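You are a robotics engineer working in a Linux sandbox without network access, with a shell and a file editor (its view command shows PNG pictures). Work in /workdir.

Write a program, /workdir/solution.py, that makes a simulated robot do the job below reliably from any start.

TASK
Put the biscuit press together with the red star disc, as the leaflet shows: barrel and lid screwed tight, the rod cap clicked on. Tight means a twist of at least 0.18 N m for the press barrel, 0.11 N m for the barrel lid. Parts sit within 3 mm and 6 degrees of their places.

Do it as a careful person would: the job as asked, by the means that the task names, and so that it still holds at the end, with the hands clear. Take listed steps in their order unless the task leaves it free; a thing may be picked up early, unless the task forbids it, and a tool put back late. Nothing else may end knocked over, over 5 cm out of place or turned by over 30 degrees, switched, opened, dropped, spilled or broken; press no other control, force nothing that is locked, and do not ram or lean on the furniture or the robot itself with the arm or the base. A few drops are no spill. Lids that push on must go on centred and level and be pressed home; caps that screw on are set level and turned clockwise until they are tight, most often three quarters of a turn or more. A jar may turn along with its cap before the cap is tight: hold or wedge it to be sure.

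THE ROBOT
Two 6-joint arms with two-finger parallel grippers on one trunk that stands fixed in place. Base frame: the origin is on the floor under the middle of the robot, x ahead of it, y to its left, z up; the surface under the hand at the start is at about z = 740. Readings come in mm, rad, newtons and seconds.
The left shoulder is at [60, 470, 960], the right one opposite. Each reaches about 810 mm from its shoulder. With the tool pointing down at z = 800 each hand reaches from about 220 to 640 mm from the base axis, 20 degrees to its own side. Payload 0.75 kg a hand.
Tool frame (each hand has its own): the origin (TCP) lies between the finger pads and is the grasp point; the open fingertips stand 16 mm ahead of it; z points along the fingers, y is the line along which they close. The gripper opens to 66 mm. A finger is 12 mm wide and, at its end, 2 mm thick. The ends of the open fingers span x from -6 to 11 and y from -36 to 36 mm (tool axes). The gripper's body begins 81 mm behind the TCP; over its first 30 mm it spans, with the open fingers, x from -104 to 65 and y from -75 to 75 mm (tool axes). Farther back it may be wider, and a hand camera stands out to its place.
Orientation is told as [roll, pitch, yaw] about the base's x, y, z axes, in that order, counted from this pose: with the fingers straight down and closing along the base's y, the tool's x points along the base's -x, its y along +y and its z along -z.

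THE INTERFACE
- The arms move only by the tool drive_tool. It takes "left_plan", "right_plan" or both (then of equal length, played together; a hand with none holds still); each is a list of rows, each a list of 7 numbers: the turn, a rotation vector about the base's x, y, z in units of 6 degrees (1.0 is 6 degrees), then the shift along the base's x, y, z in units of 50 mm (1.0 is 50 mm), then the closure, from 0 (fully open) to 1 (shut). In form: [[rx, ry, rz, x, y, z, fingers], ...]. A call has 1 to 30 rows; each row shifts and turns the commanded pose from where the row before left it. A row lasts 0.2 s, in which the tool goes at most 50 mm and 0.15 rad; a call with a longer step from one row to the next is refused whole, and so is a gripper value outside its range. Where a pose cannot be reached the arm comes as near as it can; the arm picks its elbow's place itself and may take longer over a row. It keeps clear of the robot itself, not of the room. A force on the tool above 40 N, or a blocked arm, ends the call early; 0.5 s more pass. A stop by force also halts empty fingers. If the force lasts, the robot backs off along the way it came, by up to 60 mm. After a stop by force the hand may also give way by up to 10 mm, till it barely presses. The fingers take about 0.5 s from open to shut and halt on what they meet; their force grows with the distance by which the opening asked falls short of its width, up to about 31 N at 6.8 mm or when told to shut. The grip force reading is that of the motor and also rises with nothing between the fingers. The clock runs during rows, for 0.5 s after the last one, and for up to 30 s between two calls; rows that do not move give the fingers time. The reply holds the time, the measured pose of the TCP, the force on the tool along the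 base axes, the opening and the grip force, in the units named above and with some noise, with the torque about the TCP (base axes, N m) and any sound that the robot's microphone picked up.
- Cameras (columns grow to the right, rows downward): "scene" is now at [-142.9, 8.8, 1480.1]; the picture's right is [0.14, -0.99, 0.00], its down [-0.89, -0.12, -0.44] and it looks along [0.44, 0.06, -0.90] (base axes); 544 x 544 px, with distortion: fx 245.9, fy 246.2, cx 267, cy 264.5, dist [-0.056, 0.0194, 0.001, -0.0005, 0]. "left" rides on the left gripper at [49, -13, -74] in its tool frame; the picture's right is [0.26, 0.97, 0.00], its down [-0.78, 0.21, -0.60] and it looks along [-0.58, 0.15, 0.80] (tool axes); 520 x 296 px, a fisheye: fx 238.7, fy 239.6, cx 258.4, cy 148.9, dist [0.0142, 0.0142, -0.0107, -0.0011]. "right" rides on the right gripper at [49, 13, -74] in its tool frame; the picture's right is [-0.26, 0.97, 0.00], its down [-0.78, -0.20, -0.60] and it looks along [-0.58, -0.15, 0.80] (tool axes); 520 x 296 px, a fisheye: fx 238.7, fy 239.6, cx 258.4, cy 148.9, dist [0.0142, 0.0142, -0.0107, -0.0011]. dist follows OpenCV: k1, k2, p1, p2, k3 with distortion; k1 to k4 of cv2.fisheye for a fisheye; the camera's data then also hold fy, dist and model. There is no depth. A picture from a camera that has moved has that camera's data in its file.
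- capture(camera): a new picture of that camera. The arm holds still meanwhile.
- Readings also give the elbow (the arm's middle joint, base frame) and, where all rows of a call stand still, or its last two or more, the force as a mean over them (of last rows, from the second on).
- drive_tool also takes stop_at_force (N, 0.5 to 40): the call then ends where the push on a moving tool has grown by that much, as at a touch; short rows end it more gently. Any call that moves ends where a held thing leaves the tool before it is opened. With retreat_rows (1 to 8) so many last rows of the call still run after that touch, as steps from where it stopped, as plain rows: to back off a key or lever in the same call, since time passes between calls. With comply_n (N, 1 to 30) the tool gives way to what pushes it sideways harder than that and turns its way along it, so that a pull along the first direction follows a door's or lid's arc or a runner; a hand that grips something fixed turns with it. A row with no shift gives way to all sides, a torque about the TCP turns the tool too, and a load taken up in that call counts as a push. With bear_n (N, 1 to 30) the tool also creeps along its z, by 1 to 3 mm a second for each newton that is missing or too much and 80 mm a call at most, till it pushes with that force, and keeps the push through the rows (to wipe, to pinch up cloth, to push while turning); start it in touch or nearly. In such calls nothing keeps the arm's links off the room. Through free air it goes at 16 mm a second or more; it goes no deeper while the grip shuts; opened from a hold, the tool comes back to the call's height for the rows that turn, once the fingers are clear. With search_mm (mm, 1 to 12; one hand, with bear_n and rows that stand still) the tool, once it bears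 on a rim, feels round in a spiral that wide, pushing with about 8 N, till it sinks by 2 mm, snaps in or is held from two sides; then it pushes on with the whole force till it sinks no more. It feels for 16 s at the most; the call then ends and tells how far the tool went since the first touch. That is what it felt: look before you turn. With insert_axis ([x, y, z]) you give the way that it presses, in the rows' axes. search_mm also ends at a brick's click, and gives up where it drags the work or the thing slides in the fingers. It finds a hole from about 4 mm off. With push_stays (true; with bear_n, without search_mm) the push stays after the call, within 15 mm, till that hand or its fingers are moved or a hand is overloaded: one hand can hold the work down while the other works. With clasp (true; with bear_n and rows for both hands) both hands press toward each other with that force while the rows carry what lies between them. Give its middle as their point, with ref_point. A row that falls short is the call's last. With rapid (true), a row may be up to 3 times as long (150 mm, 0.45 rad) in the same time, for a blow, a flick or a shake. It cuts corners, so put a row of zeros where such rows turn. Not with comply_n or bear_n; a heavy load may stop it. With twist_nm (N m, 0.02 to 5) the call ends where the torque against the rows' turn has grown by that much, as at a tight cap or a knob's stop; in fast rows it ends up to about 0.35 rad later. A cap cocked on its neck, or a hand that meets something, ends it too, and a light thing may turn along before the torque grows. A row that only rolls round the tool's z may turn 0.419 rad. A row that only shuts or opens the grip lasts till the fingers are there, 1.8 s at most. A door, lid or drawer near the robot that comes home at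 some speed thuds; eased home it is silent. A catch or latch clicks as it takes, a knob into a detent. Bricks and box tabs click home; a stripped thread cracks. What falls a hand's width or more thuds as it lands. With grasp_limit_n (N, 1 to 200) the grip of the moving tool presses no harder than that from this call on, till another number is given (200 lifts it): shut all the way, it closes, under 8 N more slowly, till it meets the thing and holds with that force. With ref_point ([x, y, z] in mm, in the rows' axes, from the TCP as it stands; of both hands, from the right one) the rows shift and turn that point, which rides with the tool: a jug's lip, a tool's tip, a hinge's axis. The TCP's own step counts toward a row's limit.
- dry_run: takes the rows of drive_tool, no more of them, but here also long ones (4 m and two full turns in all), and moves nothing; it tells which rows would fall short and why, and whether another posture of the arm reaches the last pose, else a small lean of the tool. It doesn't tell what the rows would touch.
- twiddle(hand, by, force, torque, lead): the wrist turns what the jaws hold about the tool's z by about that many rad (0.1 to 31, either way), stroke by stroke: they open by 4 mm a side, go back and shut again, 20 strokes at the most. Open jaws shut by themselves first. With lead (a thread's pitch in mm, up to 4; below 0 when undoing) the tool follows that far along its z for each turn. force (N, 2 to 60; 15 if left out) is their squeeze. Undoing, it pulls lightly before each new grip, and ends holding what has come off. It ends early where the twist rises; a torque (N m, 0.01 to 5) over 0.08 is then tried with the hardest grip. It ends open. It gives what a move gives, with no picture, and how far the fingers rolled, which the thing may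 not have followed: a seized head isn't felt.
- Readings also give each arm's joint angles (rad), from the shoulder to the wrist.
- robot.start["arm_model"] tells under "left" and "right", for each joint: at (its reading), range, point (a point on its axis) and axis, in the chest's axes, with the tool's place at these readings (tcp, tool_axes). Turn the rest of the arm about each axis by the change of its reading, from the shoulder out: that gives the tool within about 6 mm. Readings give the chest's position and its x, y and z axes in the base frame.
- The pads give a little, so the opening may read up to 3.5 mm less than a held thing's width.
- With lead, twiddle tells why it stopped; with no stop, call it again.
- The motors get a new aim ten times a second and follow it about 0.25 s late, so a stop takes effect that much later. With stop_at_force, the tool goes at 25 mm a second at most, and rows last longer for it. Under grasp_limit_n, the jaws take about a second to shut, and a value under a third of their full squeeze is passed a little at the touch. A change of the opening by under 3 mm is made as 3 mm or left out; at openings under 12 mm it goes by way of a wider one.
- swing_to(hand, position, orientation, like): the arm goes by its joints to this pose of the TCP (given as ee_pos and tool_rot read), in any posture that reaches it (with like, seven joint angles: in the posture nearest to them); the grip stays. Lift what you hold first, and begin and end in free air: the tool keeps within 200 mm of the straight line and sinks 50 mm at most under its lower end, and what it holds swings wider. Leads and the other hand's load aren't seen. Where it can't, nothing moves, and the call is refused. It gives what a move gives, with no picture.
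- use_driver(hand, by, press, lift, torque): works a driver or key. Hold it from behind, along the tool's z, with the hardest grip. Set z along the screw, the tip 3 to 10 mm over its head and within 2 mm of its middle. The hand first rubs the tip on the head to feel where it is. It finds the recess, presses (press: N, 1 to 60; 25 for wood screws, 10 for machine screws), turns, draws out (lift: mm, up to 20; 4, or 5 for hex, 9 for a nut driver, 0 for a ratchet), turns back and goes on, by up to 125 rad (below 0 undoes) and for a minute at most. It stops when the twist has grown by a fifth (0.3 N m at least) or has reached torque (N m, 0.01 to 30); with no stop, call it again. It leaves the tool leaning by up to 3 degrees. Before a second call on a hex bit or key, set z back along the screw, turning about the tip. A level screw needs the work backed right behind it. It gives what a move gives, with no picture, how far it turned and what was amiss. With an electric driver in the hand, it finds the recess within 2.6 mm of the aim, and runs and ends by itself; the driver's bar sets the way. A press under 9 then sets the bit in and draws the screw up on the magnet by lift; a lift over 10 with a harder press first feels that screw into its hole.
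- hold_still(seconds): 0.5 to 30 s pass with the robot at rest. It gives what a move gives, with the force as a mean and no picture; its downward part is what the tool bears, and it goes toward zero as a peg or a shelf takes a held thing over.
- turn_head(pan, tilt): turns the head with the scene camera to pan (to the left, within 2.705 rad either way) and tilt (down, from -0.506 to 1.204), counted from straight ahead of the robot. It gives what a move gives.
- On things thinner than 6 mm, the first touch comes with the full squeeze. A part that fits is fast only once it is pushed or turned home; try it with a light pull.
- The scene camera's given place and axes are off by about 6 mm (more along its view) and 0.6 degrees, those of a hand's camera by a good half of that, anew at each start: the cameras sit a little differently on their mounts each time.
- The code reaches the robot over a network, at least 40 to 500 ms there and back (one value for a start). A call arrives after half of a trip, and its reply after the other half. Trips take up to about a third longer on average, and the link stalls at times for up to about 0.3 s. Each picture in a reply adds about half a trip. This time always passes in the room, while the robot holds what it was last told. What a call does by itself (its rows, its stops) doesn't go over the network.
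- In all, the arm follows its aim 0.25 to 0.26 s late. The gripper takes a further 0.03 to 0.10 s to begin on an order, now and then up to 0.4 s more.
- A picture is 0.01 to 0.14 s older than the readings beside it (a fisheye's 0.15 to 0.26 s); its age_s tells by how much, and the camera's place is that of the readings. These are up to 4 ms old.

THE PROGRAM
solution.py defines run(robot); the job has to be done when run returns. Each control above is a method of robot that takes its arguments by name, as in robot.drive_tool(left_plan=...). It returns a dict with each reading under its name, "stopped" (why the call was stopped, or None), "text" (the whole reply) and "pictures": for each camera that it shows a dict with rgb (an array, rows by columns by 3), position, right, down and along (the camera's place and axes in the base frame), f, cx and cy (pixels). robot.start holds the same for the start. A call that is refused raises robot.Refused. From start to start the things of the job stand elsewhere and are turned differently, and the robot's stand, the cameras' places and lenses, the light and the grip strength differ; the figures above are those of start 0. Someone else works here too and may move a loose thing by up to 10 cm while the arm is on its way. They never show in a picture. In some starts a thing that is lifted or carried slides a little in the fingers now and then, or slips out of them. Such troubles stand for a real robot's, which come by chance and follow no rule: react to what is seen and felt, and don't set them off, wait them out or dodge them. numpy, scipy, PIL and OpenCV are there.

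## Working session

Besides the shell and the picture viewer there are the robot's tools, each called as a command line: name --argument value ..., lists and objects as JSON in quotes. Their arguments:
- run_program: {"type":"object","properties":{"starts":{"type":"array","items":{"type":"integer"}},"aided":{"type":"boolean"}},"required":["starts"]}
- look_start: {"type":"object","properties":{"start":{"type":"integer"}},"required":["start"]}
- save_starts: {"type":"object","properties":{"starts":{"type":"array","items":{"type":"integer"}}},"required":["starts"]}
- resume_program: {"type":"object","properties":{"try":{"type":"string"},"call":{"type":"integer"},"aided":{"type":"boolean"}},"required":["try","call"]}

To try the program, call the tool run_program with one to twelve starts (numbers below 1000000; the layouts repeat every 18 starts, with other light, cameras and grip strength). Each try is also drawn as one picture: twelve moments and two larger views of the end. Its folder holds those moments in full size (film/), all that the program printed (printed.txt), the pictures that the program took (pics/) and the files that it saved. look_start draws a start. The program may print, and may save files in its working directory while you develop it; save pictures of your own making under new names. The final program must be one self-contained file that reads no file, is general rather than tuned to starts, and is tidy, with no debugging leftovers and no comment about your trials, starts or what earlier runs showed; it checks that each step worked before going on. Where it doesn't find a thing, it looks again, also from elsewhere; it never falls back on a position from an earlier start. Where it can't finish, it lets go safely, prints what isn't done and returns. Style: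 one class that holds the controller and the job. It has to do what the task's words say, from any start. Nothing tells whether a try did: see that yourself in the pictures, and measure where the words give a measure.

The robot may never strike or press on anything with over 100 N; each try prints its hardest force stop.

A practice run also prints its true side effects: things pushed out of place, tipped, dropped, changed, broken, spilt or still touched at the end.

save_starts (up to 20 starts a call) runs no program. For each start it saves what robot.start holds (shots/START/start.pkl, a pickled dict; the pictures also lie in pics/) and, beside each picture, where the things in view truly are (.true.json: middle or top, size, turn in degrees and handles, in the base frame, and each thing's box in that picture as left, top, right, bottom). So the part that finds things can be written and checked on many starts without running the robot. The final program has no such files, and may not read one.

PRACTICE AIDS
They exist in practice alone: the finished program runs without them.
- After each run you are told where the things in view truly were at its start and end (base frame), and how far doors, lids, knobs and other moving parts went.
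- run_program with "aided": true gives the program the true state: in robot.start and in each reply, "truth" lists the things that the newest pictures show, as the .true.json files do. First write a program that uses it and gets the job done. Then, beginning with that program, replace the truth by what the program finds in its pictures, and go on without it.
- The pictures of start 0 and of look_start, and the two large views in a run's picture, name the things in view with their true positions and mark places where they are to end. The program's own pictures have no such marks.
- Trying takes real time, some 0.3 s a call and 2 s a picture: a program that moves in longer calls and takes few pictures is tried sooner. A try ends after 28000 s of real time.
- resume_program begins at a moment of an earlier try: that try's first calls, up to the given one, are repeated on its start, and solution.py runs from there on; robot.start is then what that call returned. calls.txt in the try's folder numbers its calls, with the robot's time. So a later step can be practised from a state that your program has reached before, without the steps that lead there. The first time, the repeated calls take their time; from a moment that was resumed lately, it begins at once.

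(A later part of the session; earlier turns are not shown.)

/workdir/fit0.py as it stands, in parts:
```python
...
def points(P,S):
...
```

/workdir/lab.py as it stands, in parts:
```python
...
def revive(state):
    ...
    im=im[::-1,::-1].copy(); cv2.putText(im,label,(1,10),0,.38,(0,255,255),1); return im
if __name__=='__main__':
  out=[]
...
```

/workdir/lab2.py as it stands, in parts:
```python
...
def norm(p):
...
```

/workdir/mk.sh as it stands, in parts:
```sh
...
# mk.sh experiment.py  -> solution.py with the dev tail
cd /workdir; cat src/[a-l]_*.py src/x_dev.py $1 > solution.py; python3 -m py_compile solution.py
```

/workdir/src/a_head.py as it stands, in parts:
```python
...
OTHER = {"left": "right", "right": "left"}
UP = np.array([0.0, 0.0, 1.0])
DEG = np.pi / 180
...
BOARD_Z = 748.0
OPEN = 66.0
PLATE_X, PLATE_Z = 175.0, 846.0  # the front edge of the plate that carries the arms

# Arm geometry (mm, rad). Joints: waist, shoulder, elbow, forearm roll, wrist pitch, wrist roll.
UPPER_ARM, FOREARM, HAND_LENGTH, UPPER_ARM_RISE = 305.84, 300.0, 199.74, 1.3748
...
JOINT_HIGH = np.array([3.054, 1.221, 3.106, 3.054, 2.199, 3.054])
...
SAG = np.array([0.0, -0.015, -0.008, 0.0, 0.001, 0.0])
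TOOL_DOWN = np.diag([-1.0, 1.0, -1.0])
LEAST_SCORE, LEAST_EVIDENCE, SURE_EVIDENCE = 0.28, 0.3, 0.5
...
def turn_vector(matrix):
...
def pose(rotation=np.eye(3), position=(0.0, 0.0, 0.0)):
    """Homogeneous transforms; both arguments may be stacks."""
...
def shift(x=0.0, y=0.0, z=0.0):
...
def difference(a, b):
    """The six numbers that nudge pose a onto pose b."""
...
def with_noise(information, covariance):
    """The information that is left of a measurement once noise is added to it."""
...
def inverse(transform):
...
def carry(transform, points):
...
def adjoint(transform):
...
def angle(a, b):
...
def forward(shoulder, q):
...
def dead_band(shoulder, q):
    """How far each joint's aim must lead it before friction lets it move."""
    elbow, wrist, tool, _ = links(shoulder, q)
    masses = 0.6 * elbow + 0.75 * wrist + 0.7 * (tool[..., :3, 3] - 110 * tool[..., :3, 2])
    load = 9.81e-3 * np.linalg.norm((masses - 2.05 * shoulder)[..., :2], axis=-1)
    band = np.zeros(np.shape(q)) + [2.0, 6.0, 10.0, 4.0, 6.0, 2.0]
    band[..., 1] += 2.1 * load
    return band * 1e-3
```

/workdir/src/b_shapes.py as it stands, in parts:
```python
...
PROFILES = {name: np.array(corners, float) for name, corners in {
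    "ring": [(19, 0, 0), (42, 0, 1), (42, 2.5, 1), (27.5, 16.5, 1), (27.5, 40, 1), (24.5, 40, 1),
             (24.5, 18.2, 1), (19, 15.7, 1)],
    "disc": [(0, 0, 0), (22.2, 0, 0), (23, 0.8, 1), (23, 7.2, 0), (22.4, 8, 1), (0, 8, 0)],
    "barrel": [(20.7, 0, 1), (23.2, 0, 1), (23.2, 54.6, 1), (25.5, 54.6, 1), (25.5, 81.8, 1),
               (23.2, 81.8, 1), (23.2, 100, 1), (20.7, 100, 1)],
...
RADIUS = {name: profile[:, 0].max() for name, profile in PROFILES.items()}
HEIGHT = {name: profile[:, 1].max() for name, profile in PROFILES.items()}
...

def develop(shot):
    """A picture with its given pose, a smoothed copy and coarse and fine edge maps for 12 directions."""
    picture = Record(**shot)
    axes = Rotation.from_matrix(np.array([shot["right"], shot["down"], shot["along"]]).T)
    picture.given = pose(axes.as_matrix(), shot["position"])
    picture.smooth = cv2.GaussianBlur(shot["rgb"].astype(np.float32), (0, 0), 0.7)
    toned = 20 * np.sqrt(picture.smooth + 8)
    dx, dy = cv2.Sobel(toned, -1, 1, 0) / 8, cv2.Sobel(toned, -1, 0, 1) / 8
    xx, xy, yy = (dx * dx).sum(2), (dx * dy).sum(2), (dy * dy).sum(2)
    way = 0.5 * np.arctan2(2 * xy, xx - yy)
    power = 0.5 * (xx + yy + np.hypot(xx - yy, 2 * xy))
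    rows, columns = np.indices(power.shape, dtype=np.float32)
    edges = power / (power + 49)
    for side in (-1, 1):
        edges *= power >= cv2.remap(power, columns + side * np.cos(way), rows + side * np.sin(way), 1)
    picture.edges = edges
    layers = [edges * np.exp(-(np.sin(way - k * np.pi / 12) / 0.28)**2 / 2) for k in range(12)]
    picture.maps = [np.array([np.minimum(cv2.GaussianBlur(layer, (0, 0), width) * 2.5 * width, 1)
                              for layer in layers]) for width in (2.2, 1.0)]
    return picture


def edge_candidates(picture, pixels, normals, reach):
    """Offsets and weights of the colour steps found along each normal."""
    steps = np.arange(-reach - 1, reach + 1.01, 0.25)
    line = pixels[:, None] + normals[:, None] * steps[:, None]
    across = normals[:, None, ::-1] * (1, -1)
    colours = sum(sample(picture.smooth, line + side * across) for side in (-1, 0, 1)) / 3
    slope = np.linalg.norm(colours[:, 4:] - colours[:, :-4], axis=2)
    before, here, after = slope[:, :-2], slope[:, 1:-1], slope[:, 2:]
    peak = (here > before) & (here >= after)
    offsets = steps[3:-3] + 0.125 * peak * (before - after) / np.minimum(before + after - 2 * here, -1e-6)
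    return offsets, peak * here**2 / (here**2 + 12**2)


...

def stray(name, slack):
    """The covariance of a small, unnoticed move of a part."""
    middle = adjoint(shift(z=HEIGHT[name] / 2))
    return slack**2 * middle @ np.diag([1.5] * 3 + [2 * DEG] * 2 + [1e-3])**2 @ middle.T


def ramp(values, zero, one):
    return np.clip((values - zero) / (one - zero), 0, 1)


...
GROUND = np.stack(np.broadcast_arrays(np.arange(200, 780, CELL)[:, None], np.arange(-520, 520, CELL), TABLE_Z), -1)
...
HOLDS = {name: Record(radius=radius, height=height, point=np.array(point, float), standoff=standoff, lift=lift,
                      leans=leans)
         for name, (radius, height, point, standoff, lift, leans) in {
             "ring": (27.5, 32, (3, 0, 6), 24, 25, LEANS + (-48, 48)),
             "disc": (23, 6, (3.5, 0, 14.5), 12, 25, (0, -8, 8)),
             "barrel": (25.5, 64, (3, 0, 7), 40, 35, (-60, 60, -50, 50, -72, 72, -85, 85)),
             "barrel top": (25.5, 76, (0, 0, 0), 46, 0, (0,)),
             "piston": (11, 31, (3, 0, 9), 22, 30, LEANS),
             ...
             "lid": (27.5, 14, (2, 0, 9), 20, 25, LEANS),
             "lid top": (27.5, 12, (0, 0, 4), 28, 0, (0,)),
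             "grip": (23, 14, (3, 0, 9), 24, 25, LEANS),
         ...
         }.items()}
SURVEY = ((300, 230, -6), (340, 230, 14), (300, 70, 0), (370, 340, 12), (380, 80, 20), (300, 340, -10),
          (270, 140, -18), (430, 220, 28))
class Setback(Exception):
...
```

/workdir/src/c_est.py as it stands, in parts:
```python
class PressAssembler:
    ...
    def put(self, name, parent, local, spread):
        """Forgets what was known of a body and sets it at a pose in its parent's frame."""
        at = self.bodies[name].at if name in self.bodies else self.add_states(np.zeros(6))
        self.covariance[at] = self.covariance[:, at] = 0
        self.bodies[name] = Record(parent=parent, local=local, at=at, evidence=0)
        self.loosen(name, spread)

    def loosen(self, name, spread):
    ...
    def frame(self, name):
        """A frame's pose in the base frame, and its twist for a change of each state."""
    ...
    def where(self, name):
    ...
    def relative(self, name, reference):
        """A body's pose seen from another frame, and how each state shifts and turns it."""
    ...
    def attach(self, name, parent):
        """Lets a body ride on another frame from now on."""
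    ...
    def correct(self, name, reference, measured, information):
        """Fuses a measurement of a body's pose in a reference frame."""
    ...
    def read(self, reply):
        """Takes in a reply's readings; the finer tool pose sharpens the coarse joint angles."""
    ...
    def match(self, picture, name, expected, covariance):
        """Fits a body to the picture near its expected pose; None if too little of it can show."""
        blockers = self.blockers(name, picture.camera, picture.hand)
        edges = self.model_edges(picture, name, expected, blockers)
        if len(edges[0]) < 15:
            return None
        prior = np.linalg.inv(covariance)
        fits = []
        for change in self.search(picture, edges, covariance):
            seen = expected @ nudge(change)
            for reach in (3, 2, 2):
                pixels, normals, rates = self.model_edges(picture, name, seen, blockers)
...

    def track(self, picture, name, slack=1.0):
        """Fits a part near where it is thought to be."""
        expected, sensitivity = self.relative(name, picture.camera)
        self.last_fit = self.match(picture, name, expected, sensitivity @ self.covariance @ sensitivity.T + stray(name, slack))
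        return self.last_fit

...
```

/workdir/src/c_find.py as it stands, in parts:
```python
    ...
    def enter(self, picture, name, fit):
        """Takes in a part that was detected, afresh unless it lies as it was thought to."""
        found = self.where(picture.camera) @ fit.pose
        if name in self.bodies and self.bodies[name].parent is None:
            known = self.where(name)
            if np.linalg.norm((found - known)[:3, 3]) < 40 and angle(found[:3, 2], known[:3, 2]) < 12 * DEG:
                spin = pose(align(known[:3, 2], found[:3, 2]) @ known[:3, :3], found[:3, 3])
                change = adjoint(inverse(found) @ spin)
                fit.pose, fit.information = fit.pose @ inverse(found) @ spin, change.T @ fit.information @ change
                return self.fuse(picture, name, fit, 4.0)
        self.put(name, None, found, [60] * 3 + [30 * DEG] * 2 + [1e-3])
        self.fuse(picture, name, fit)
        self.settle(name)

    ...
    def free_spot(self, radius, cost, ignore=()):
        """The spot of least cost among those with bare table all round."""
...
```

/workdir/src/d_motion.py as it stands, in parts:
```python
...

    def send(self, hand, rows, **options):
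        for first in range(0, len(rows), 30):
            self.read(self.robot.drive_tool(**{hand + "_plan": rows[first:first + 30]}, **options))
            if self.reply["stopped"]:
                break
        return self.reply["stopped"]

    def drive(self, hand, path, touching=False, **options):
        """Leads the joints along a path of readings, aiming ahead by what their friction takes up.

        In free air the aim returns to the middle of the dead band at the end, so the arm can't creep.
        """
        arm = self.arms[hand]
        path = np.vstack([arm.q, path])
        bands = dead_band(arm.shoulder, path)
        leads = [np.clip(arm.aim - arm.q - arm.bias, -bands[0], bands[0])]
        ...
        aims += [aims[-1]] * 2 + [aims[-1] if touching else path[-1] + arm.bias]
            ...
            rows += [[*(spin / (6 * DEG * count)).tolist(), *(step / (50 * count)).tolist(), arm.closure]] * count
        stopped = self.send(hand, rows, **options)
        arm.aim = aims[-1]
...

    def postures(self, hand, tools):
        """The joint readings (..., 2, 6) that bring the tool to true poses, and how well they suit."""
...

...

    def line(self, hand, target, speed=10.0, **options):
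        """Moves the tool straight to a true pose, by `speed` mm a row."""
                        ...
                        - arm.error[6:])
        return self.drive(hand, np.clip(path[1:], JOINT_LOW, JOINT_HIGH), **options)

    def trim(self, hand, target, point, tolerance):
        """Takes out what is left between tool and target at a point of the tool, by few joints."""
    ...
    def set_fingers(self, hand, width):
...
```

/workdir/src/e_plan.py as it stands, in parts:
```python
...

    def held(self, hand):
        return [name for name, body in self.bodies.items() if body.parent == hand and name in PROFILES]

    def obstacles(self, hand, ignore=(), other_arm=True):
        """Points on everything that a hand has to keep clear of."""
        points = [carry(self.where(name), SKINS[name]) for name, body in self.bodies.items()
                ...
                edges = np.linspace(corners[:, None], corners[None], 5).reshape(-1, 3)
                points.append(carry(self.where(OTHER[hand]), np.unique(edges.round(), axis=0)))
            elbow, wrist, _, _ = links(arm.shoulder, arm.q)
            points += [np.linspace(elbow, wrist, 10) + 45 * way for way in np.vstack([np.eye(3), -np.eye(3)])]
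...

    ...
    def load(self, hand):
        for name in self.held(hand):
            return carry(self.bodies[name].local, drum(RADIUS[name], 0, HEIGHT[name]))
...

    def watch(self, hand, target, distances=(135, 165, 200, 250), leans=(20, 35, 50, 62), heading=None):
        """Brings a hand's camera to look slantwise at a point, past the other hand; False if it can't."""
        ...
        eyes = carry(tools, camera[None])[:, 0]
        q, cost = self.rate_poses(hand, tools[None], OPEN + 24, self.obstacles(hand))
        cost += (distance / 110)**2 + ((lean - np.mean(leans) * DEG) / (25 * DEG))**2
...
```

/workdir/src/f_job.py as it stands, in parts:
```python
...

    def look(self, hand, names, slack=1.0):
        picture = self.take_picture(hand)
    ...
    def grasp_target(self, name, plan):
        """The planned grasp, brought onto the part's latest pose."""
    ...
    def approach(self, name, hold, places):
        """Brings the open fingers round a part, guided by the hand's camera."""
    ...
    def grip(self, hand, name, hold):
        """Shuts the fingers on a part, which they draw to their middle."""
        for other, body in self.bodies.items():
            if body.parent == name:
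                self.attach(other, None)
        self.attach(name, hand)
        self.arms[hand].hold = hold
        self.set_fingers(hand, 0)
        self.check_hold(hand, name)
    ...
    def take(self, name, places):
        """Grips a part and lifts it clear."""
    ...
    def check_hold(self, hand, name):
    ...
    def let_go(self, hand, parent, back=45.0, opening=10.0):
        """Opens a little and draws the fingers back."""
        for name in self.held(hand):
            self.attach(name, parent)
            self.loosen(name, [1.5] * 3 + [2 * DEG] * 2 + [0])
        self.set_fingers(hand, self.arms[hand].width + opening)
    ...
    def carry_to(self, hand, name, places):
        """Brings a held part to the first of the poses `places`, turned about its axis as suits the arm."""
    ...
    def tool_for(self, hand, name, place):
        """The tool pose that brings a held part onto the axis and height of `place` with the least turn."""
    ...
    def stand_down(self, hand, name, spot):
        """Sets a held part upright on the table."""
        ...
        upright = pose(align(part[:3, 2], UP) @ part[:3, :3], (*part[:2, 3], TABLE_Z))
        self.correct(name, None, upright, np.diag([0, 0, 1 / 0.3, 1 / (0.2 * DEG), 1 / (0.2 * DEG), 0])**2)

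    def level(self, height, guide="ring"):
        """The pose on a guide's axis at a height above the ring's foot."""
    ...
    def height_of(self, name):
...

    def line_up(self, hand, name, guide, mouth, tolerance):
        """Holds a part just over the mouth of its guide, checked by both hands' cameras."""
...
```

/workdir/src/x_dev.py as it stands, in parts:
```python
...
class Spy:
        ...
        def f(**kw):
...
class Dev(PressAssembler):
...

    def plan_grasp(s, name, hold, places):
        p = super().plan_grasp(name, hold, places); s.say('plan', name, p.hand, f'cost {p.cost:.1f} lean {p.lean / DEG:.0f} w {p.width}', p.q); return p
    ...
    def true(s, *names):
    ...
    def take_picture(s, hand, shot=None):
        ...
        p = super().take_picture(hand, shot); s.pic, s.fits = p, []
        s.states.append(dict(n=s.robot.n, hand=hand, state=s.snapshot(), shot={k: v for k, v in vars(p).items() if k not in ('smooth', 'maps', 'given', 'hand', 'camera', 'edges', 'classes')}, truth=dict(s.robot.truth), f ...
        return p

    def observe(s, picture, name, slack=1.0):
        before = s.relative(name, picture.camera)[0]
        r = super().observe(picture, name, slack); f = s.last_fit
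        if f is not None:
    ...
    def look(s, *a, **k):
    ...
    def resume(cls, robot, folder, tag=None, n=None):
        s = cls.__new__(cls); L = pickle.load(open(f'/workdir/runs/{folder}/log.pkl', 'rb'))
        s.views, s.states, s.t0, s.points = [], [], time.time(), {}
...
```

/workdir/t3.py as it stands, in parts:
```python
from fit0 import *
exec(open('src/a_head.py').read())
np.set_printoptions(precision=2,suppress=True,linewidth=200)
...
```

```bash
cd /workdir; cp -r src old/src_011; python3 - <<'E'
import re
def sub(path, old, new, count=1):
    s=open(path).read(); assert old in s, (path, old[:60]); open(path,'w').write(s.replace(old,new,count))
def between(path, start, end, new):
    s=open(path).read(); i=s.index(start); j=s.index(end,i) if end else len(s); open(path,'w').write(s[:i]+new+s[j:])
A,B,C,D,E_,F='src/a_head.py','src/b_shapes.py','src/c_est.py','src/d_motion.py','src/e_plan.py','src/f_job.py'
sub(A,"[2.0, 6.0, 10.0, 4.0, 6.0, 2.0]","[1.7, 4.5, 6.5, 2.8, 4.0, 1.7]")
sub(A,"TOOL_DOWN =","STIFFNESS = np.array([100.0, 170.0, 230.0, 30.0, 60.0, 15.0])  # N m / rad\nTOOL_DOWN =")
between(B,"def develop(shot):","def edge_candidates",'''def find_edges(image):
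    """A smoothed copy of an image, its thinned edges, and coarse and fine edge maps for 12 directions."""
    smooth = cv2.GaussianBlur(image.astype(np.float32), (0, 0), 0.7)
    toned = 20 * np.sqrt(smooth + 8)
    dx, dy = cv2.Sobel(toned, -1, 1, 0) / 8, cv2.Sobel(toned, -1, 0, 1) / 8
    xx, xy, yy = (dx * dx).sum(2), (dx * dy).sum(2), (dy * dy).sum(2)
    way = 0.5 * np.arctan2(2 * xy, xx - yy)
    power = 0.5 * (xx + yy + np.hypot(xx - yy, 2 * xy))
    rows, columns = np.indices(power.shape, dtype=np.float32)
    edges = power / (power + 49)
    for side in (-1, 1):
        edges *= power >= cv2.remap(power, columns + side * np.cos(way), rows + side * np.sin(way), 1)
    layers = [edges * np.exp(-(np.sin(way - k * np.pi / 12) / 0.28)**2 / 2) for k in range(12)]
    maps = [np.array([np.minimum(cv2.GaussianBlur(layer, (0, 0), width) * 2.5 * width, 1) for layer in layers])
            for width in (2.2, 1.0)]
    return {"smooth": smooth, "edges": edges, "maps": maps}


def develop(shot):
    """A picture with its given pose and its edges."""
    axes = Rotation.from_matrix(np.array([shot["right"], shot["down"], shot["along"]]).T)
    return Record(**shot, **find_edges(shot["rgb"]), given=pose(axes.as_matrix(), shot["position"]), red=None)


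def red_only(picture):
    """The picture as seen through a filter that leaves only the edges of red things."""
    if picture.red is None:
        redness = np.maximum(picture.rgb @ np.array([[0.7], [-1.4], [0.7]]) + 60, 50)
        picture.red = Record(**{**vars(picture), **find_edges(np.repeat(redness, 3, axis=2))})
    return picture.red


''')
between(B,"def stray(name, slack):","def ramp",'''def stray(name, size, play=1.0):
    """The covariance of an unnoticed move of a part; one without play can only slide sideways."""
    middle = adjoint(shift(z=HEIGHT[name] / 2))
    spread = size * np.array([1.5, 1.5, 1.5 * play, 2 * DEG * play, 2 * DEG * play, 1e-3])
    return middle @ np.diag(spread**2) @ middle.T


''')
sub(B,'''"barrel top": (25.5, 76, (0, 0, 0), 46, 0, (0,)),''','''"barrel top": (23.2, 88, (1.5, 0, 15), 24, 0, (0,)),''')
sub(B,'''"lid top": (27.5, 12, (0, 0, 4), 28, 0, (0,)),''','''"lid top": (27.5, 10, (1.5, 0, 15), 22, 0, (0,)),''')
sub(B,"SURVEY =",'''SEARCH = [np.zeros(2)] * 2 + [np.sqrt(k) * np.array([np.cos(2.4 * k), np.sin(2.4 * k)]) for k in range(1, 15)]
SURVEY =''')
sub(C,"at=at, evidence=0)","at=at, evidence=0, play=1.0, views={})")
sub(C,'''        blockers = self.blockers(name, picture.camera, picture.hand)
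        edges =''','''        picture = red_only(picture) if name == "disc" else picture
        blockers = self.blockers(name, picture.camera, picture.hand)
        edges =''')
between(C,"    def track(self",None,'''    def track(self, picture, name):
        """Fits a part where it is thought to be, and farther off only if it fits clearly better there."""
        body = self.bodies[name]
        expected, sensitivity = self.relative(name, picture.camera)
        doubt = sensitivity @ self.covariance @ sensitivity.T
        view = self.same_view(picture, name, expected)
        best, best_merit = None, -np.inf
        for size, handicap in ((0.3, 0), (1.2, 0.05), (4, 0.1)):
            fit = self.match(picture, name, expected, doubt + stray(name, size, body.play))
            if fit and fit.merit - handicap > best_merit:
                best, best_merit = fit, fit.merit - handicap
            if best is None or best.score > (0.88 * view.score if view else 0.55):
                break
        self.last_fit = best
        return best

    def same_view(self, picture, name, seen):
        """The last view of a part by this camera, if it was from about the same place."""
        view, eye = self.bodies[name].views.get(picture.hand), inverse(seen)[:3, 3]
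        return view if view and np.linalg.norm(eye - view.eye) < 0.1 * np.linalg.norm(eye) else None

    def observe(self, picture, name):
        """Updates a part from a picture. False if it should show but doesn't, None if it can't show."""
        fit = self.track(picture, name)
        if fit and fit.score > LEAST_SCORE and self.fuse(picture, name, fit):
            return True
        return False if fit and fit.count > 60 else None

    def fuse(self, picture, name, fit):
        """Takes in a fit, unless it can't be right. One that comes as a surprise means that the part has strayed.

        A fit's errors stay the same as long as the viewpoint does, so they are states of the filter too.
        """
        body, image = self.bodies[name], f"{name} in the {picture.camera}"
        middle = adjoint(shift(z=HEIGHT[name] / 2))
        eye = inverse(fit.pose)[:3, 3]
        sight = eye - UP * HEIGHT[name] / 2
        pixel = np.linalg.norm(sight) / picture.f
        noise = np.diag([0.2 * pixel] * 3 + [0.005 + 0.5 * pixel / max(RADIUS[name], HEIGHT[name] / 2)] * 3)**2
        noise[:3, :3] += np.outer(sight, sight) * (0.003 + 0.4 * pixel / max(RADIUS[name], 10))**2
        noise = middle @ noise @ middle.T + 2 * np.linalg.inv(fit.information + np.linalg.inv(stray(name, 2)))
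        if not self.same_view(picture, name, fit.pose):
            self.put(image, name, np.eye(4), np.zeros(6))
            self.covariance[self.bodies[image].at, self.bodies[image].at] = noise
            body.views[picture.hand] = Record(eye=eye, score=fit.score)
        view = body.views[picture.hand]
        view.score += 0.5 * (fit.score - view.score)
        information = with_noise(fit.information, 0.15 * noise)
        expected, sensitivity = self.relative(image, picture.camera)
        away, before = difference(expected, fit.pose), self.covariance.copy()
        mover = "ring" if body.parent == "ring" and body.play < 0.5 else name
        for size in (0.3, 0.8, 2, 5, 12):
            surprise = away @ with_noise(information, sensitivity @ self.covariance @ sensitivity.T) @ away
            fit.surprise = getattr(fit, 'surprise', surprise)
            if surprise < 25:
                self.correct(image, picture.camera, fit.pose, information)
                return True
            at = self.bodies[mover].at
            self.covariance[at, at] += stray(mover, size, self.bodies[mover].play)
        self.covariance = before
        return False
''')
sub('src/c_find.py',"return self.fuse(picture, name, fit, 4.0)","return self.fuse(picture, name, fit)")
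between(D,"    def drive(self","    def postures",'''    def aim_along(self, hand, aims, **options):
        """Moves the joints' aims through the given ones, a row for each."""
        arm = self.arms[hand]
        poses = forward(arm.shoulder, np.array([arm.aim, *aims]))
        rows = []
        for a, b in zip(poses, poses[1:]):
            spin, step = turn_vector(b[:3, :3] @ a[:3, :3].T), b[:3, 3] - a[:3, 3]
            count = int(max(np.linalg.norm(spin) / 0.145, np.linalg.norm(step) / 48)) + 1
            rows += [[*(spin / (6 * DEG * count)).tolist(), *(step / (50 * count)).tolist(), arm.closure]] * count
        stopped = self.send(hand, rows, **options)
        arm.aim = arm.q + arm.bias if stopped else aims[-1]
        return stopped

    def drive(self, hand, path, touching=False):
        """Leads the joints along a path of readings, aiming ahead by what their friction takes up.

        In free air the aim returns to the middle of the dead band at the end, so the arm can't creep.
        """
        arm = self.arms[hand]
        path = np.vstack([arm.q, path])
        bands = dead_band(arm.shoulder, path)
        leads = [np.clip(arm.aim - arm.q - arm.bias, -bands[0], bands[0])]
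        for step, band in zip(np.diff(path, axis=0), bands[1:]):
            leads.append(np.where(np.abs(step) > 2e-4, np.sign(step) * band, leads[-1]))
        aims = [path[0] + arm.bias + leads[1], *(path[1:] + arm.bias + leads[1:])]
        aims += [aims[-1]] * 2 + [aims[-1] if touching else path[-1] + arm.bias]
        stopped = self.aim_along(hand, aims)
        if not stopped and not touching:
            lag = aims[-2] - arm.q
            moved = (np.abs(arm.q - path[0]) > 2e-3) & ((arm.q - path[0]) * leads[-1] > 0)
            bias = lag - np.where(moved, leads[-1], np.clip(lag - arm.bias, -bands[-1], bands[-1]))
            gain = np.where(moved & (np.abs(path[-1] - path[0]).max() < 0.15), 0.4, 1)
            bias = arm.bias + gain * (bias - arm.bias)
            arm.bias = np.clip(bias, SAG - 0.035, SAG + 0.035)
            arm.aim = arm.aim + arm.bias - bias
        return stopped

    def relax(self, hand):
        """Takes the load off a hand that presses on something."""
        arm = self.arms[hand]
        self.aim_along(hand, np.linspace(arm.aim, arm.q + arm.bias, 4)[1:])

    def rates(self, hand, point):
        """3 x 6: how a point that rides with the tool moves for a turn of each joint."""
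        return (adjoint(shift(*-point)) @ self.frame(hand)[1][:, self.arms[hand].at][:, :6])[:3]

    def push(self, hand):
        return self.reply[hand + "_ft_force"][2]

    def press(self, hand, point, force, lowest):
        """Presses straight down at a point, each joint by its share, until the tool sinks to a height."""
        arm = self.arms[hand]
        share = -self.rates(hand, point)[2] * 1e-3 / STIFFNESS
        for _ in range(12):
            missing = force - self.push(hand)
            if missing < 0.1 * force or self.where(hand)[2, 3] < lowest:
                break
            aim = arm.aim + share * min(missing, 10 if self.push(hand) < 18 else 5)
            if self.aim_along(hand, [(arm.aim + aim) / 2] + [aim] * 4):
                break

''')
sub(D,"def line(self, hand, target, speed=10.0, **options):","def line(self, hand, target, speed=10.0, touching=False):")
sub(D,"JOINT_LOW, JOINT_HIGH), **options)","JOINT_LOW, JOINT_HIGH), touching)")
sub(D,"    def aim_along(self, hand, aims, **options):","    def aim_along(self, hand, aims):")
sub(D,"stopped = self.send(hand, rows, **options)","stopped = self.send(hand, rows)")
sub(D,"def send(self, hand, rows, **options):","def send(self, hand, rows):")
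sub(D,"30]}, **options))","30]}))")
sub(E_,"def obstacles(self, hand, ignore=(), other_arm=True):\n        \"\"\"Points on everything that a hand has to keep clear of.\"\"\"","def obstacles(self, hand, ignore=(), other_arm=True, drop=0.0):\n        \"\"\"Points on everything that a hand has to keep clear of; the other hand is about to go down by `drop`.\"\"\"")
sub(E_,"""                points.append(carry(self.where(OTHER[hand]), np.unique(edges.round(), axis=0)))
""","""                edges = carry(self.where(OTHER[hand]), np.unique(edges.round(), axis=0))
                points += [edges - UP * depth for depth in np.linspace(0, drop, 1 + int(np.ceil(drop / 35)))]
""")
sub(E_,"heading=None):","heading=None, drop=0.0):")
sub(E_,"OPEN + 24, self.obstacles(hand))","OPEN + 24, self.obstacles(hand, drop=drop))")
sub(E_,"leans=(20, 35, 50, 62)","leans=(10, 22, 34, 46, 58)")
between(F,"    def look(self","    def plan_grasp",'''    def look(self, hand, names):
        picture = self.take_picture(hand)
        return {name: self.observe(picture, name) for name in names}

    def riders(self, parent):
        return [name for name, body in self.bodies.items() if body.parent == parent and name in PROFILES]

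    def stack(self):
        return ["ring"] + self.riders("ring")

''')
between(E_,"    def held(self","    def obstacles","")
for p in (E_,F,'src/c_find.py'):
    s=open(p).read().replace("self.held(","self.riders("); open(p,'w').write(s)
sub(F,'''        for other, body in self.bodies.items():
            if body.parent == name:
                self.attach(other, None)
        self.attach(name, hand)
        self.arms[hand].hold = hold
''','''        for other in self.riders(name):
            self.attach(other, None)
        self.attach(name, hand)
        self.arms[hand].hold, self.bodies[name].play = hold, 1.0
''')
sub(F,'''        """Opens a little and draws the fingers back."""
''','''        """Opens a little and draws the fingers back."""
        self.relax(hand)
''')
sub(F,"self.loosen(name, [1.5] * 3 + [2 * DEG] * 2 + [0])","self.loosen(name, [1] * 3 + [1 * DEG] * 2 + [0])")
sub(F,'''1 / (0.2 * DEG), 0])**2)
''','''1 / (0.2 * DEG), 0])**2)
        self.bodies[name].play = 0.05
''')
between(F,"    def line_up(self",None,'''    def line_up(self, hand, name, guide, mouth, aside, tolerance):
        """Holds a part just over a mouth, from where the shoulder alone takes it in; both cameras check."""
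        names = [*self.stack(), name]
        foot = self.bodies[name].local[:3, 3]
        for _ in range(5):
            self.look(OTHER[hand], names)
            self.look(hand, names)
            self.check_hold(hand, name)
            entry = self.level(mouth, guide) @ shift(*aside)
            way = self.rates(hand, entry[:3, 3])[:, 1]
            hover = shift(*(HOVER * way / way[2])) @ entry
            miss = inverse(hover) @ self.where(name)
            self.trace('miss', miss[:3, 3], angle(miss[:3, 2], UP) / DEG)
            off = np.linalg.norm(miss[:2, 3])
            if off < tolerance and abs(miss[2, 3]) < 1.5 and miss[2, 2] > np.cos(1.5 * DEG):
                return
            target = self.tool_for(hand, name, hover)
            if miss[2, 3] > 5:
                if off > 2:
                    self.line(hand, shift(z=miss[2, 3] - 2) @ target, speed=4)
                self.line(hand, shift(z=1.5) @ target, speed=5)
            self.trim(hand, target, foot, tolerance)
            if off < 1.5 and abs(miss[2, 3]) < 3:
                return

    def feed(self, hand, name, guide, mouth, depth, tolerance):
        """Gets a held part `depth` deep into a narrow mouth, trying round about while it is held up."""
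        arm = self.arms[hand]
        for aside in SEARCH:
            self.line_up(hand, name, guide, mouth, aside * 0.6 * tolerance, tolerance)
            rate = -self.rates(hand, self.where(name)[:3, 3])[2, 1]
            for extra in (1, 3):
                step = (self.height_of(name) - mouth + depth + extra) / rate
                self.drive(hand, arm.q + np.outer([0.5, 1], [0, step, 0, 0, 0, 0]), touching=True)
                self.trace('sank', name, mouth, self.relative(name, "ring")[0][:3, 3], self.reply[hand + "_ft_force"], self.true(name, "ring"))
                if self.height_of(name) < mouth - depth:
                    return
            self.drive(hand, [arm.q - [0, (HOVER + 0.5) / rate, 0, 0, 0, 0]])
        raise Setback(f"the {name} doesn't go in")

    def lower(self, hand, name, guide, height):
        """Lowers a held part along its guide in stages, until it is at a height or held up."""
        while True:
            before = self.height_of(name)
            stage = max(height, before - 12)
            self.line(hand, self.tool_for(hand, name, self.level(stage, guide)), speed=4, touching=True)
            self.trace('lowered', name, stage, self.relative(name, "ring")[0][:3, 3], self.reply[hand + "_ft_force"], self.true(name, "ring"))
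            if stage == height or self.height_of(name) > before - 4:
                return self.height_of(name)

    def bring(self, name, guide, high, low):
        """Fetches a part and holds it over the press, with the other hand's camera on it."""
        places = [self.level(high + 18, guide), self.level(low, guide)]
        hand = self.take(name, places)
        self.carry_to(hand, name, places)
        self.watch(OTHER[hand], self.level(high, guide)[:3, 3], drop=high + 18 - low)
        return hand

    def seat(self, name, height, play=0.1):
        """Tells the filter that a part sits on the press's axis."""
        self.put(name, "ring", shift(z=height), play * np.array([3, 3, 5, 3 * DEG, 3 * DEG, 1e-3]))
        self.bodies[name].play = play

    def screw(self, name, torque):
        """Turns a part clockwise, stroke by stroke, until it takes a torque.

        The hand's push holds the press on the table. It is raised as long as the press turns along too early.
        """
        hold = HOLDS[name + " top"]
        hand = self.approach(name, hold, [])
        arm, force, twists = self.arms[hand], 10.0, [0.0] * 3
        for _ in range(9):
            self.drive(hand, np.linspace(arm.q, np.r_[arm.q[:5], -STROKE], 12)[1:])
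            self.look(hand, self.stack())
            target = self.grasp_target(name, Record(tool=self.where(hand), hold=hold, lean=0.0))
            self.trim(hand, target, hold.point, 0.8)
            arm.hold, lowest = hold, self.where(hand)[2, 3] - 9
            self.set_fingers(hand, 0)
            self.check_hold(hand, name)
            while arm.q[5] < STROKE - 0.2:
                self.press(hand, self.where(name)[:3, 3], force, lowest)
                roll = 0.2 if twists[-1] > 0.11 else min(1.1, STROKE - arm.q[5])
                self.aim_along(hand, [arm.aim + [0, 0, 0, 0, 0, roll]] * 3)
                twists.append(self.reply[hand + "_ft_torque"][2])
                self.trace('turned', arm.q[5], twists[-1], (arm.aim - arm.q - arm.bias)[5] * 1e3, self.reply[hand + "_ee_pos"], self.reply[hand + "_ft_force"], self.true(name, "ring"))
                if min(twists[-3:]) > 0.11 and np.mean(twists[-3:]) > torque:
                    self.let_go(hand, None, hold.standoff)
                    return hand
                if 0.11 < twists[-1] < torque + 0.02:
                    force = min(force + 3, 27)
            self.relax(hand)
            self.set_fingers(hand, OPEN)
            self.loosen("ring", [2, 2, 0, 0, 0, 0])
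            self.loosen(name, [0.2, 0.2, 2, 0, 0, 0])
        raise Setback(f"the {name} doesn't get tight")

    def place_ring(self):
        """Stands the ring where both hands reach well above it, clear of the robot and the table's edge."""
        reach = np.max([np.linalg.norm((GROUND - arm.shoulder)[..., :2], axis=-1) for arm in self.arms.values()], 0)
        site = self.free_spot(RADIUS["ring"], reach + 3 * np.maximum(310 - GROUND[..., 0], 0), ["ring"])
        self.trace('site', site)
        self.stand_down(self.take("ring", [shift(*site + 30 * UP), shift(*site)]), "ring", site)
''')
sub(A,"OPEN = 66.0\n","OPEN = 66.0\nHOVER = 2.5  # how high a part is lined up over a mouth\nSTROKE = 2.6  # how far the wrist rolls either way\n")
X='src/x_dev.py'
sub(X,"def observe(s, picture, name, slack=1.0):","def observe(s, picture, name):")
sub(X,"super().observe(picture, name, slack)","super().observe(picture, name)")
sub(X,"'edges', 'classes')","'edges', 'classes', 'red')")
E
cat > replay.py <<'E'
# replay.py run lo-hi name : re-estimates a stretch without attach events
exec(open('lab.py').read().split("if __name__")[0])
d=glob.glob('runs/*'+sys.argv[1]+'*')[-1]; lo,hi=map(int,sys.argv[2].split('-')); name=sys.argv[3]
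L=pickle.load(open(d+'/log.pkl','rb')); S={s['n']:s for s in L['states']}
a=revive(S[lo]['state'])
for b in a.bodies.values():
    b.__dict__.setdefault('play',1.0); b.__dict__.setdefault('views',{})
a.bodies['ring'].play=.05
for n,k,kw,r in L['calls']:
    if n<lo or n>hi: continue
    if k!='capture': a.read(r); continue
    st=S[n]; t0=time.time(); p=a.take_picture(st['hand'],st['shot']); out=[]
    for m in a.stack()+[name]:
        b=a.relative(m,p.camera)[0]; ok=a.observe(p,m); f=a.last_fit
        if f: e=difference(b@shift(z=HEIGHT[m]/2),f.pose@shift(z=HEIGHT[m]/2)); out.append(f"{m}{'' if ok else '!'} {f.score:.2f}/{f.count} d{np.linalg.norm(e[:3]):.1f},{np.linalg.norm(e[3:5])/DEG:.1f} s{getattr(f,'surprise',0):.0f}")
    T=st['truth']; rel=carry(a.where(name),UP[None]*HEIGHT[name]/2)[0]-carry(a.where('ring'),UP[None]*20)[0]
    print(n,st['hand'][0],' | '.join(out),'rel',rel.round(1),'%.1f'%(angle(a.where(name)[:3,2],a.where('ring')[:3,2])/DEG),'true',np.subtract(T[name]['centre'],T['ring']['centre']),T[name]['tilt'],'%.1fs'%(time.time()-t0))
E
python3 replay.py 011_start48 64-105 disc; python3 replay.py 011_start39 62-99 disc;  python3 replay.py 011_start41 105-125 barrel; python3 replay.py 011_start39 137-181 barrel
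```

```text
64 r ring 0.50/527 d4.8,1.3 s3 | disc 0.44/90 d4.2,2.7 s7 rel [-2.   1.  38.1] 0.7 true [-1.  2. 38.] 2 0.6s
65 l ring 0.34/372 d1.4,1.2 s8 | disc 0.50/218 d0.4,0.7 s1 rel [-1.6  1.  39.2] 0.5 true [-1.  2. 38.] 2 0.6s
68 r ring 0.51/527 d0.4,0.8 s7 | disc 0.35/91 d1.6,1.4 s1 rel [ 1.8 -1.  37.7] 5.3 true [ 2.  0. 37.] 4 0.3s
69 l ring 0.43/391 d2.4,0.3 s23 | disc 0.46/215 d0.7,1.6 s24 rel [ 1.8 -0.5 37.9] 5.3 true [ 2.  0. 37.] 4 0.2s
78 r ring 0.52/530 d0.3,1.0 s2 | disc 0.44/90 d1.9,2.2 s3 rel [ 1.3 -0.7 29.4] 5.9 true [ 1.  0. 29.] 4 0.2s
79 l ring 0.45/395 d2.4,0.2 s6 | disc 0.56/140 d1.2,3.5 s331 rel [ 0.   0.3 29.9] 4.7 true [ 1.  0. 29.] 4 0.3s
83 r ring 0.51/530 d0.7,1.0 s3 | disc 0.40/89 d2.0,2.2 s5 rel [ 0.6 -0.1 28.1] 4.6 true [ 1. -1. 28.] 4 0.2s
84 l ring 0.43/381 d2.5,0.2 s2 | disc 0.43/220 d0.3,2.9 s38 rel [-0.  -0.1 29.2] 3.4 true [ 0. -1. 28.] 4 0.4s
93 r ring 0.40/406 d2.8,2.1 s455 | disc 0.45/107 d2.8,9.5 s42 rel [ 2.  -0.  25.7] 5.1 true [ 2. -1. 25.] 1 0.4s
94 l ring 0.50/379 d2.6,0.4 s4 | disc 0.56/150 d2.0,7.6 s23 rel [ 0.6 -0.6 26.4] 2.5 true [ 1. -1. 25.] 1 0.5s
104 r ring 0.50/486 d1.7,1.4 s4 | disc 0.44/90 d2.4,1.0 s1 rel [-0.7  0.  28.5] 4.2 true [ 0. -1. 28.] 2 0.2s
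105 l ring 0.52/299 d0.9,0.4 s8 | disc 0.59/166 d1.5,4.6 s6 rel [-0.7 -0.3 28.8] 3.7 true [ 0. -1. 28.] 2 0.2s
62 r ring 0.52/438 d11.2,2.2 s9 | disc 0.49/79 d3.1,0.7 s1 rel [-2.8  0.4 41.6] 0.3 true [-6. -1. 41.] 1 0.5s
63 l ring 0.51/396 d4.3,0.8 s17 | disc 0.68/125 d1.2,3.6 s60 rel [-5.9 -0.4 40.7] 0.1 true [-6. -1. 41.] 1 0.6s
69 r ring 0.50/438 d1.8,1.1 s37 | disc 0.60/61 d1.2,1.3 s3 rel [-1.1 -0.7 41.1] 2.8 true [-1.  1. 41.] 3 0.2s
70 l ring 0.53/386 d3.1,0.8 s10 | disc 0.57/142 d0.4,3.4 s4 rel [-1.4  2.4 41.3] 3.1 true [-1.  1. 41.] 3 0.4s
79 r ring 0.51/439 d0.4,1.2 s19 | disc 0.53/67 d2.0,1.3 s3 rel [-1.   3.  34.3] 3.3 true [-1.  3. 34.] 3 0.2s
80 l ring 0.52/371 d1.5,0.7 s1 | disc 0.62/124 d1.3,5.2 s11 rel [-0.9  3.5 34.4] 3.6 true [-1.  3. 34.] 3 0.4s
83 r ring 0.51/439 d0.7,1.1 s23 | disc 0.47/64 d1.3,1.4 s1 rel [-0.6  3.4 33.7] 3.1 true [ 0.  3. 34.] 3 0.2s
84 l ring 0.54/354 d1.6,0.7 s2 | disc 0.59/125 d0.9,1.9 s3 rel [-0.3  4.1 33.9] 3.1 true [ 0.  3. 34.] 3 0.3s
94 r ring 0.52/444 d0.9,1.5 s25 | disc 0.58/65 d1.4,1.4 s3 rel [-1.1  2.4 28.8] 3.2 true [-1.  3. 29.] 3 0.2s
95 l ring 0.51/331 d1.1,0.9 s3 | disc 0.51/190 d1.5,1.8 s295 rel [-1.   2.5 29.3] 1.8 true [-1.  3. 29.] 3 0.5s
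98 r ring 0.48/439 d0.2,1.3 s2 | disc 0.51/72 d2.7,1.7 s3 rel [-0.1  0.4 27.6] 2.3 true [-1.  1. 27.] 4 0.2s
99 l ring 0.52/399 d1.2,0.6 s3 | disc 0.51/191 d0.8,0.5 s5 rel [-0.3  0.7 27.7] 2.3 true [-1.  1. 27.] 4 0.2s
105 r ring 0.39/621 d2.9,0.4 s2 | barrel 0.65/336 d4.9,0.3 s4 rel [-1.1  2.2 92.9] 0.1 true [-1.  4. 90.] 3 0.6s
106 l barrel 0.67/440 d0.4,0.7 s5 rel [-1.3  1.8 93.1] 0.2 true [-1.  4. 90.] 3 0.2s
108 r ring 0.39/621 d0.5,0.3 s2 | barrel 0.63/356 d0.3,0.6 s1 rel [-0.1 -0.3 84.3] 2.1 true [ 1.  1. 82.] 1 0.3s
109 l barrel 0.65/439 d0.3,0.6 s1 rel [ 0.2 -0.9 85.5] 2.1 true [ 1.  1. 82.] 1 0.2s
119 r ring 0.34/480 d0.6,0.9 s8 | barrel 0.68/413 d0.7,0.1 s0 rel [-2.4 -2.3 75.7] 4.1 true [-2. -1. 73.] 2 0.4s
120 l barrel 0.65/439 d0.3,0.6 s0 rel [-2.5 -3.  76.2] 4.1 true [-2. -1. 73.] 2 0.2s
122 r ring 0.37/497 d0.8,1.2 s15 | barrel 0.68/414 d0.9,0.2 s1 rel [-1.3 -3.4 77.4] 3.4 true [-1. -2. 74.] 1 0.2s
123 l barrel 0.65/439 d0.3,0.6 s0 rel [-1.3 -3.9 77.7] 3.5 true [-1. -2. 74.] 1 0.2s
125 r ring 0.38/415 d6.4,0.3 s2361 | barrel 0.67/439 d0.7,0.7 s1 rel [ 1.6 -4.4 72.5] 2.6 true [ 2. -4. 70.] 1 0.4s
137 r ring 0.37/610 d1.4,2.0 s5 | barrel 0.55/317 d3.4,1.1 s4 rel [ 8.8 -2.9 94.4] 1.2 true [ 9. -1. 94.] 2 0.6s
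138 l barrel 0.64/414 d0.1,0.4 s1 rel [ 9.  -2.7 94.6] 1.3 true [ 9. -1. 94.] 2 0.2s
147 r ring 0.36/613 d0.4,1.1 s8 | barrel 0.49/372 d2.0,0.5 s1 rel [ 0.2  0.4 80.8] 0.5 true [ 0.  2. 80.] 1 0.5s
148 l barrel 0.63/415 d0.1,0.3 s1 rel [ 0.2  0.7 81.2] 0.6 true [ 0.  2. 80.] 1 0.2s
158 r ring 0.42/489 d1.0,1.9 s21 | barrel 0.50/396 d1.4,0.8 s3 rel [ 3.1 -1.2 74.5] 1.1 true [ 3.  0. 74.] 1 0.4s
159 l barrel 0.68/414 d0.3,0.6 s3 rel [ 3.1 -0.9 75.2] 1.1 true [ 3.  0. 74.] 1 0.2s
162 r ring 0.41/487 d1.0,1.9 s21 | barrel 0.51/401 d1.2,0.5 s1 rel [-0.1 -1.1 71.7] 1.4 true [ 0.  0. 71.] 1 0.2s
163 l barrel 0.65/415 d0.2,0.4 s0 rel [-0.4 -0.6 72. ] 1.4 true [ 0.  0. 71.] 1 0.2s
168 r ring 0.42/483 d0.9,1.8 s8 | barrel 0.53/402 d0.9,0.8 s1 rel [-0.2 -1.3 72.4] 1.0 true [ 0. -1. 72.] 0 0.2s
169 l barrel 0.63/414 d0.2,0.4 s0 rel [-0.1 -1.  72.6] 1.0 true [ 0. -1. 72.] 0 0.2s
178 r ring 0.40/480 d0.6,1.8 s10 | barrel 0.51/402 d1.3,0.7 s2 rel [ 0.5 -1.8 74.8] 0.4 true [ 0. -1. 74.] 1 0.3s
179 l barrel 0.63/415 d0.2,0.5 s0 rel [ 0.3 -1.  75. ] 0.3 true [ 0.  0. 73.] 1 0.2s
181 r ring 0.46/424 d6.9,2.1 s2365 | barrel 0.51/361 d1.9,2.6 s39 rel [ 0.1 -0.9 65.6] 0.5 true [ 0.  0. 65.] 0 0.4s
```

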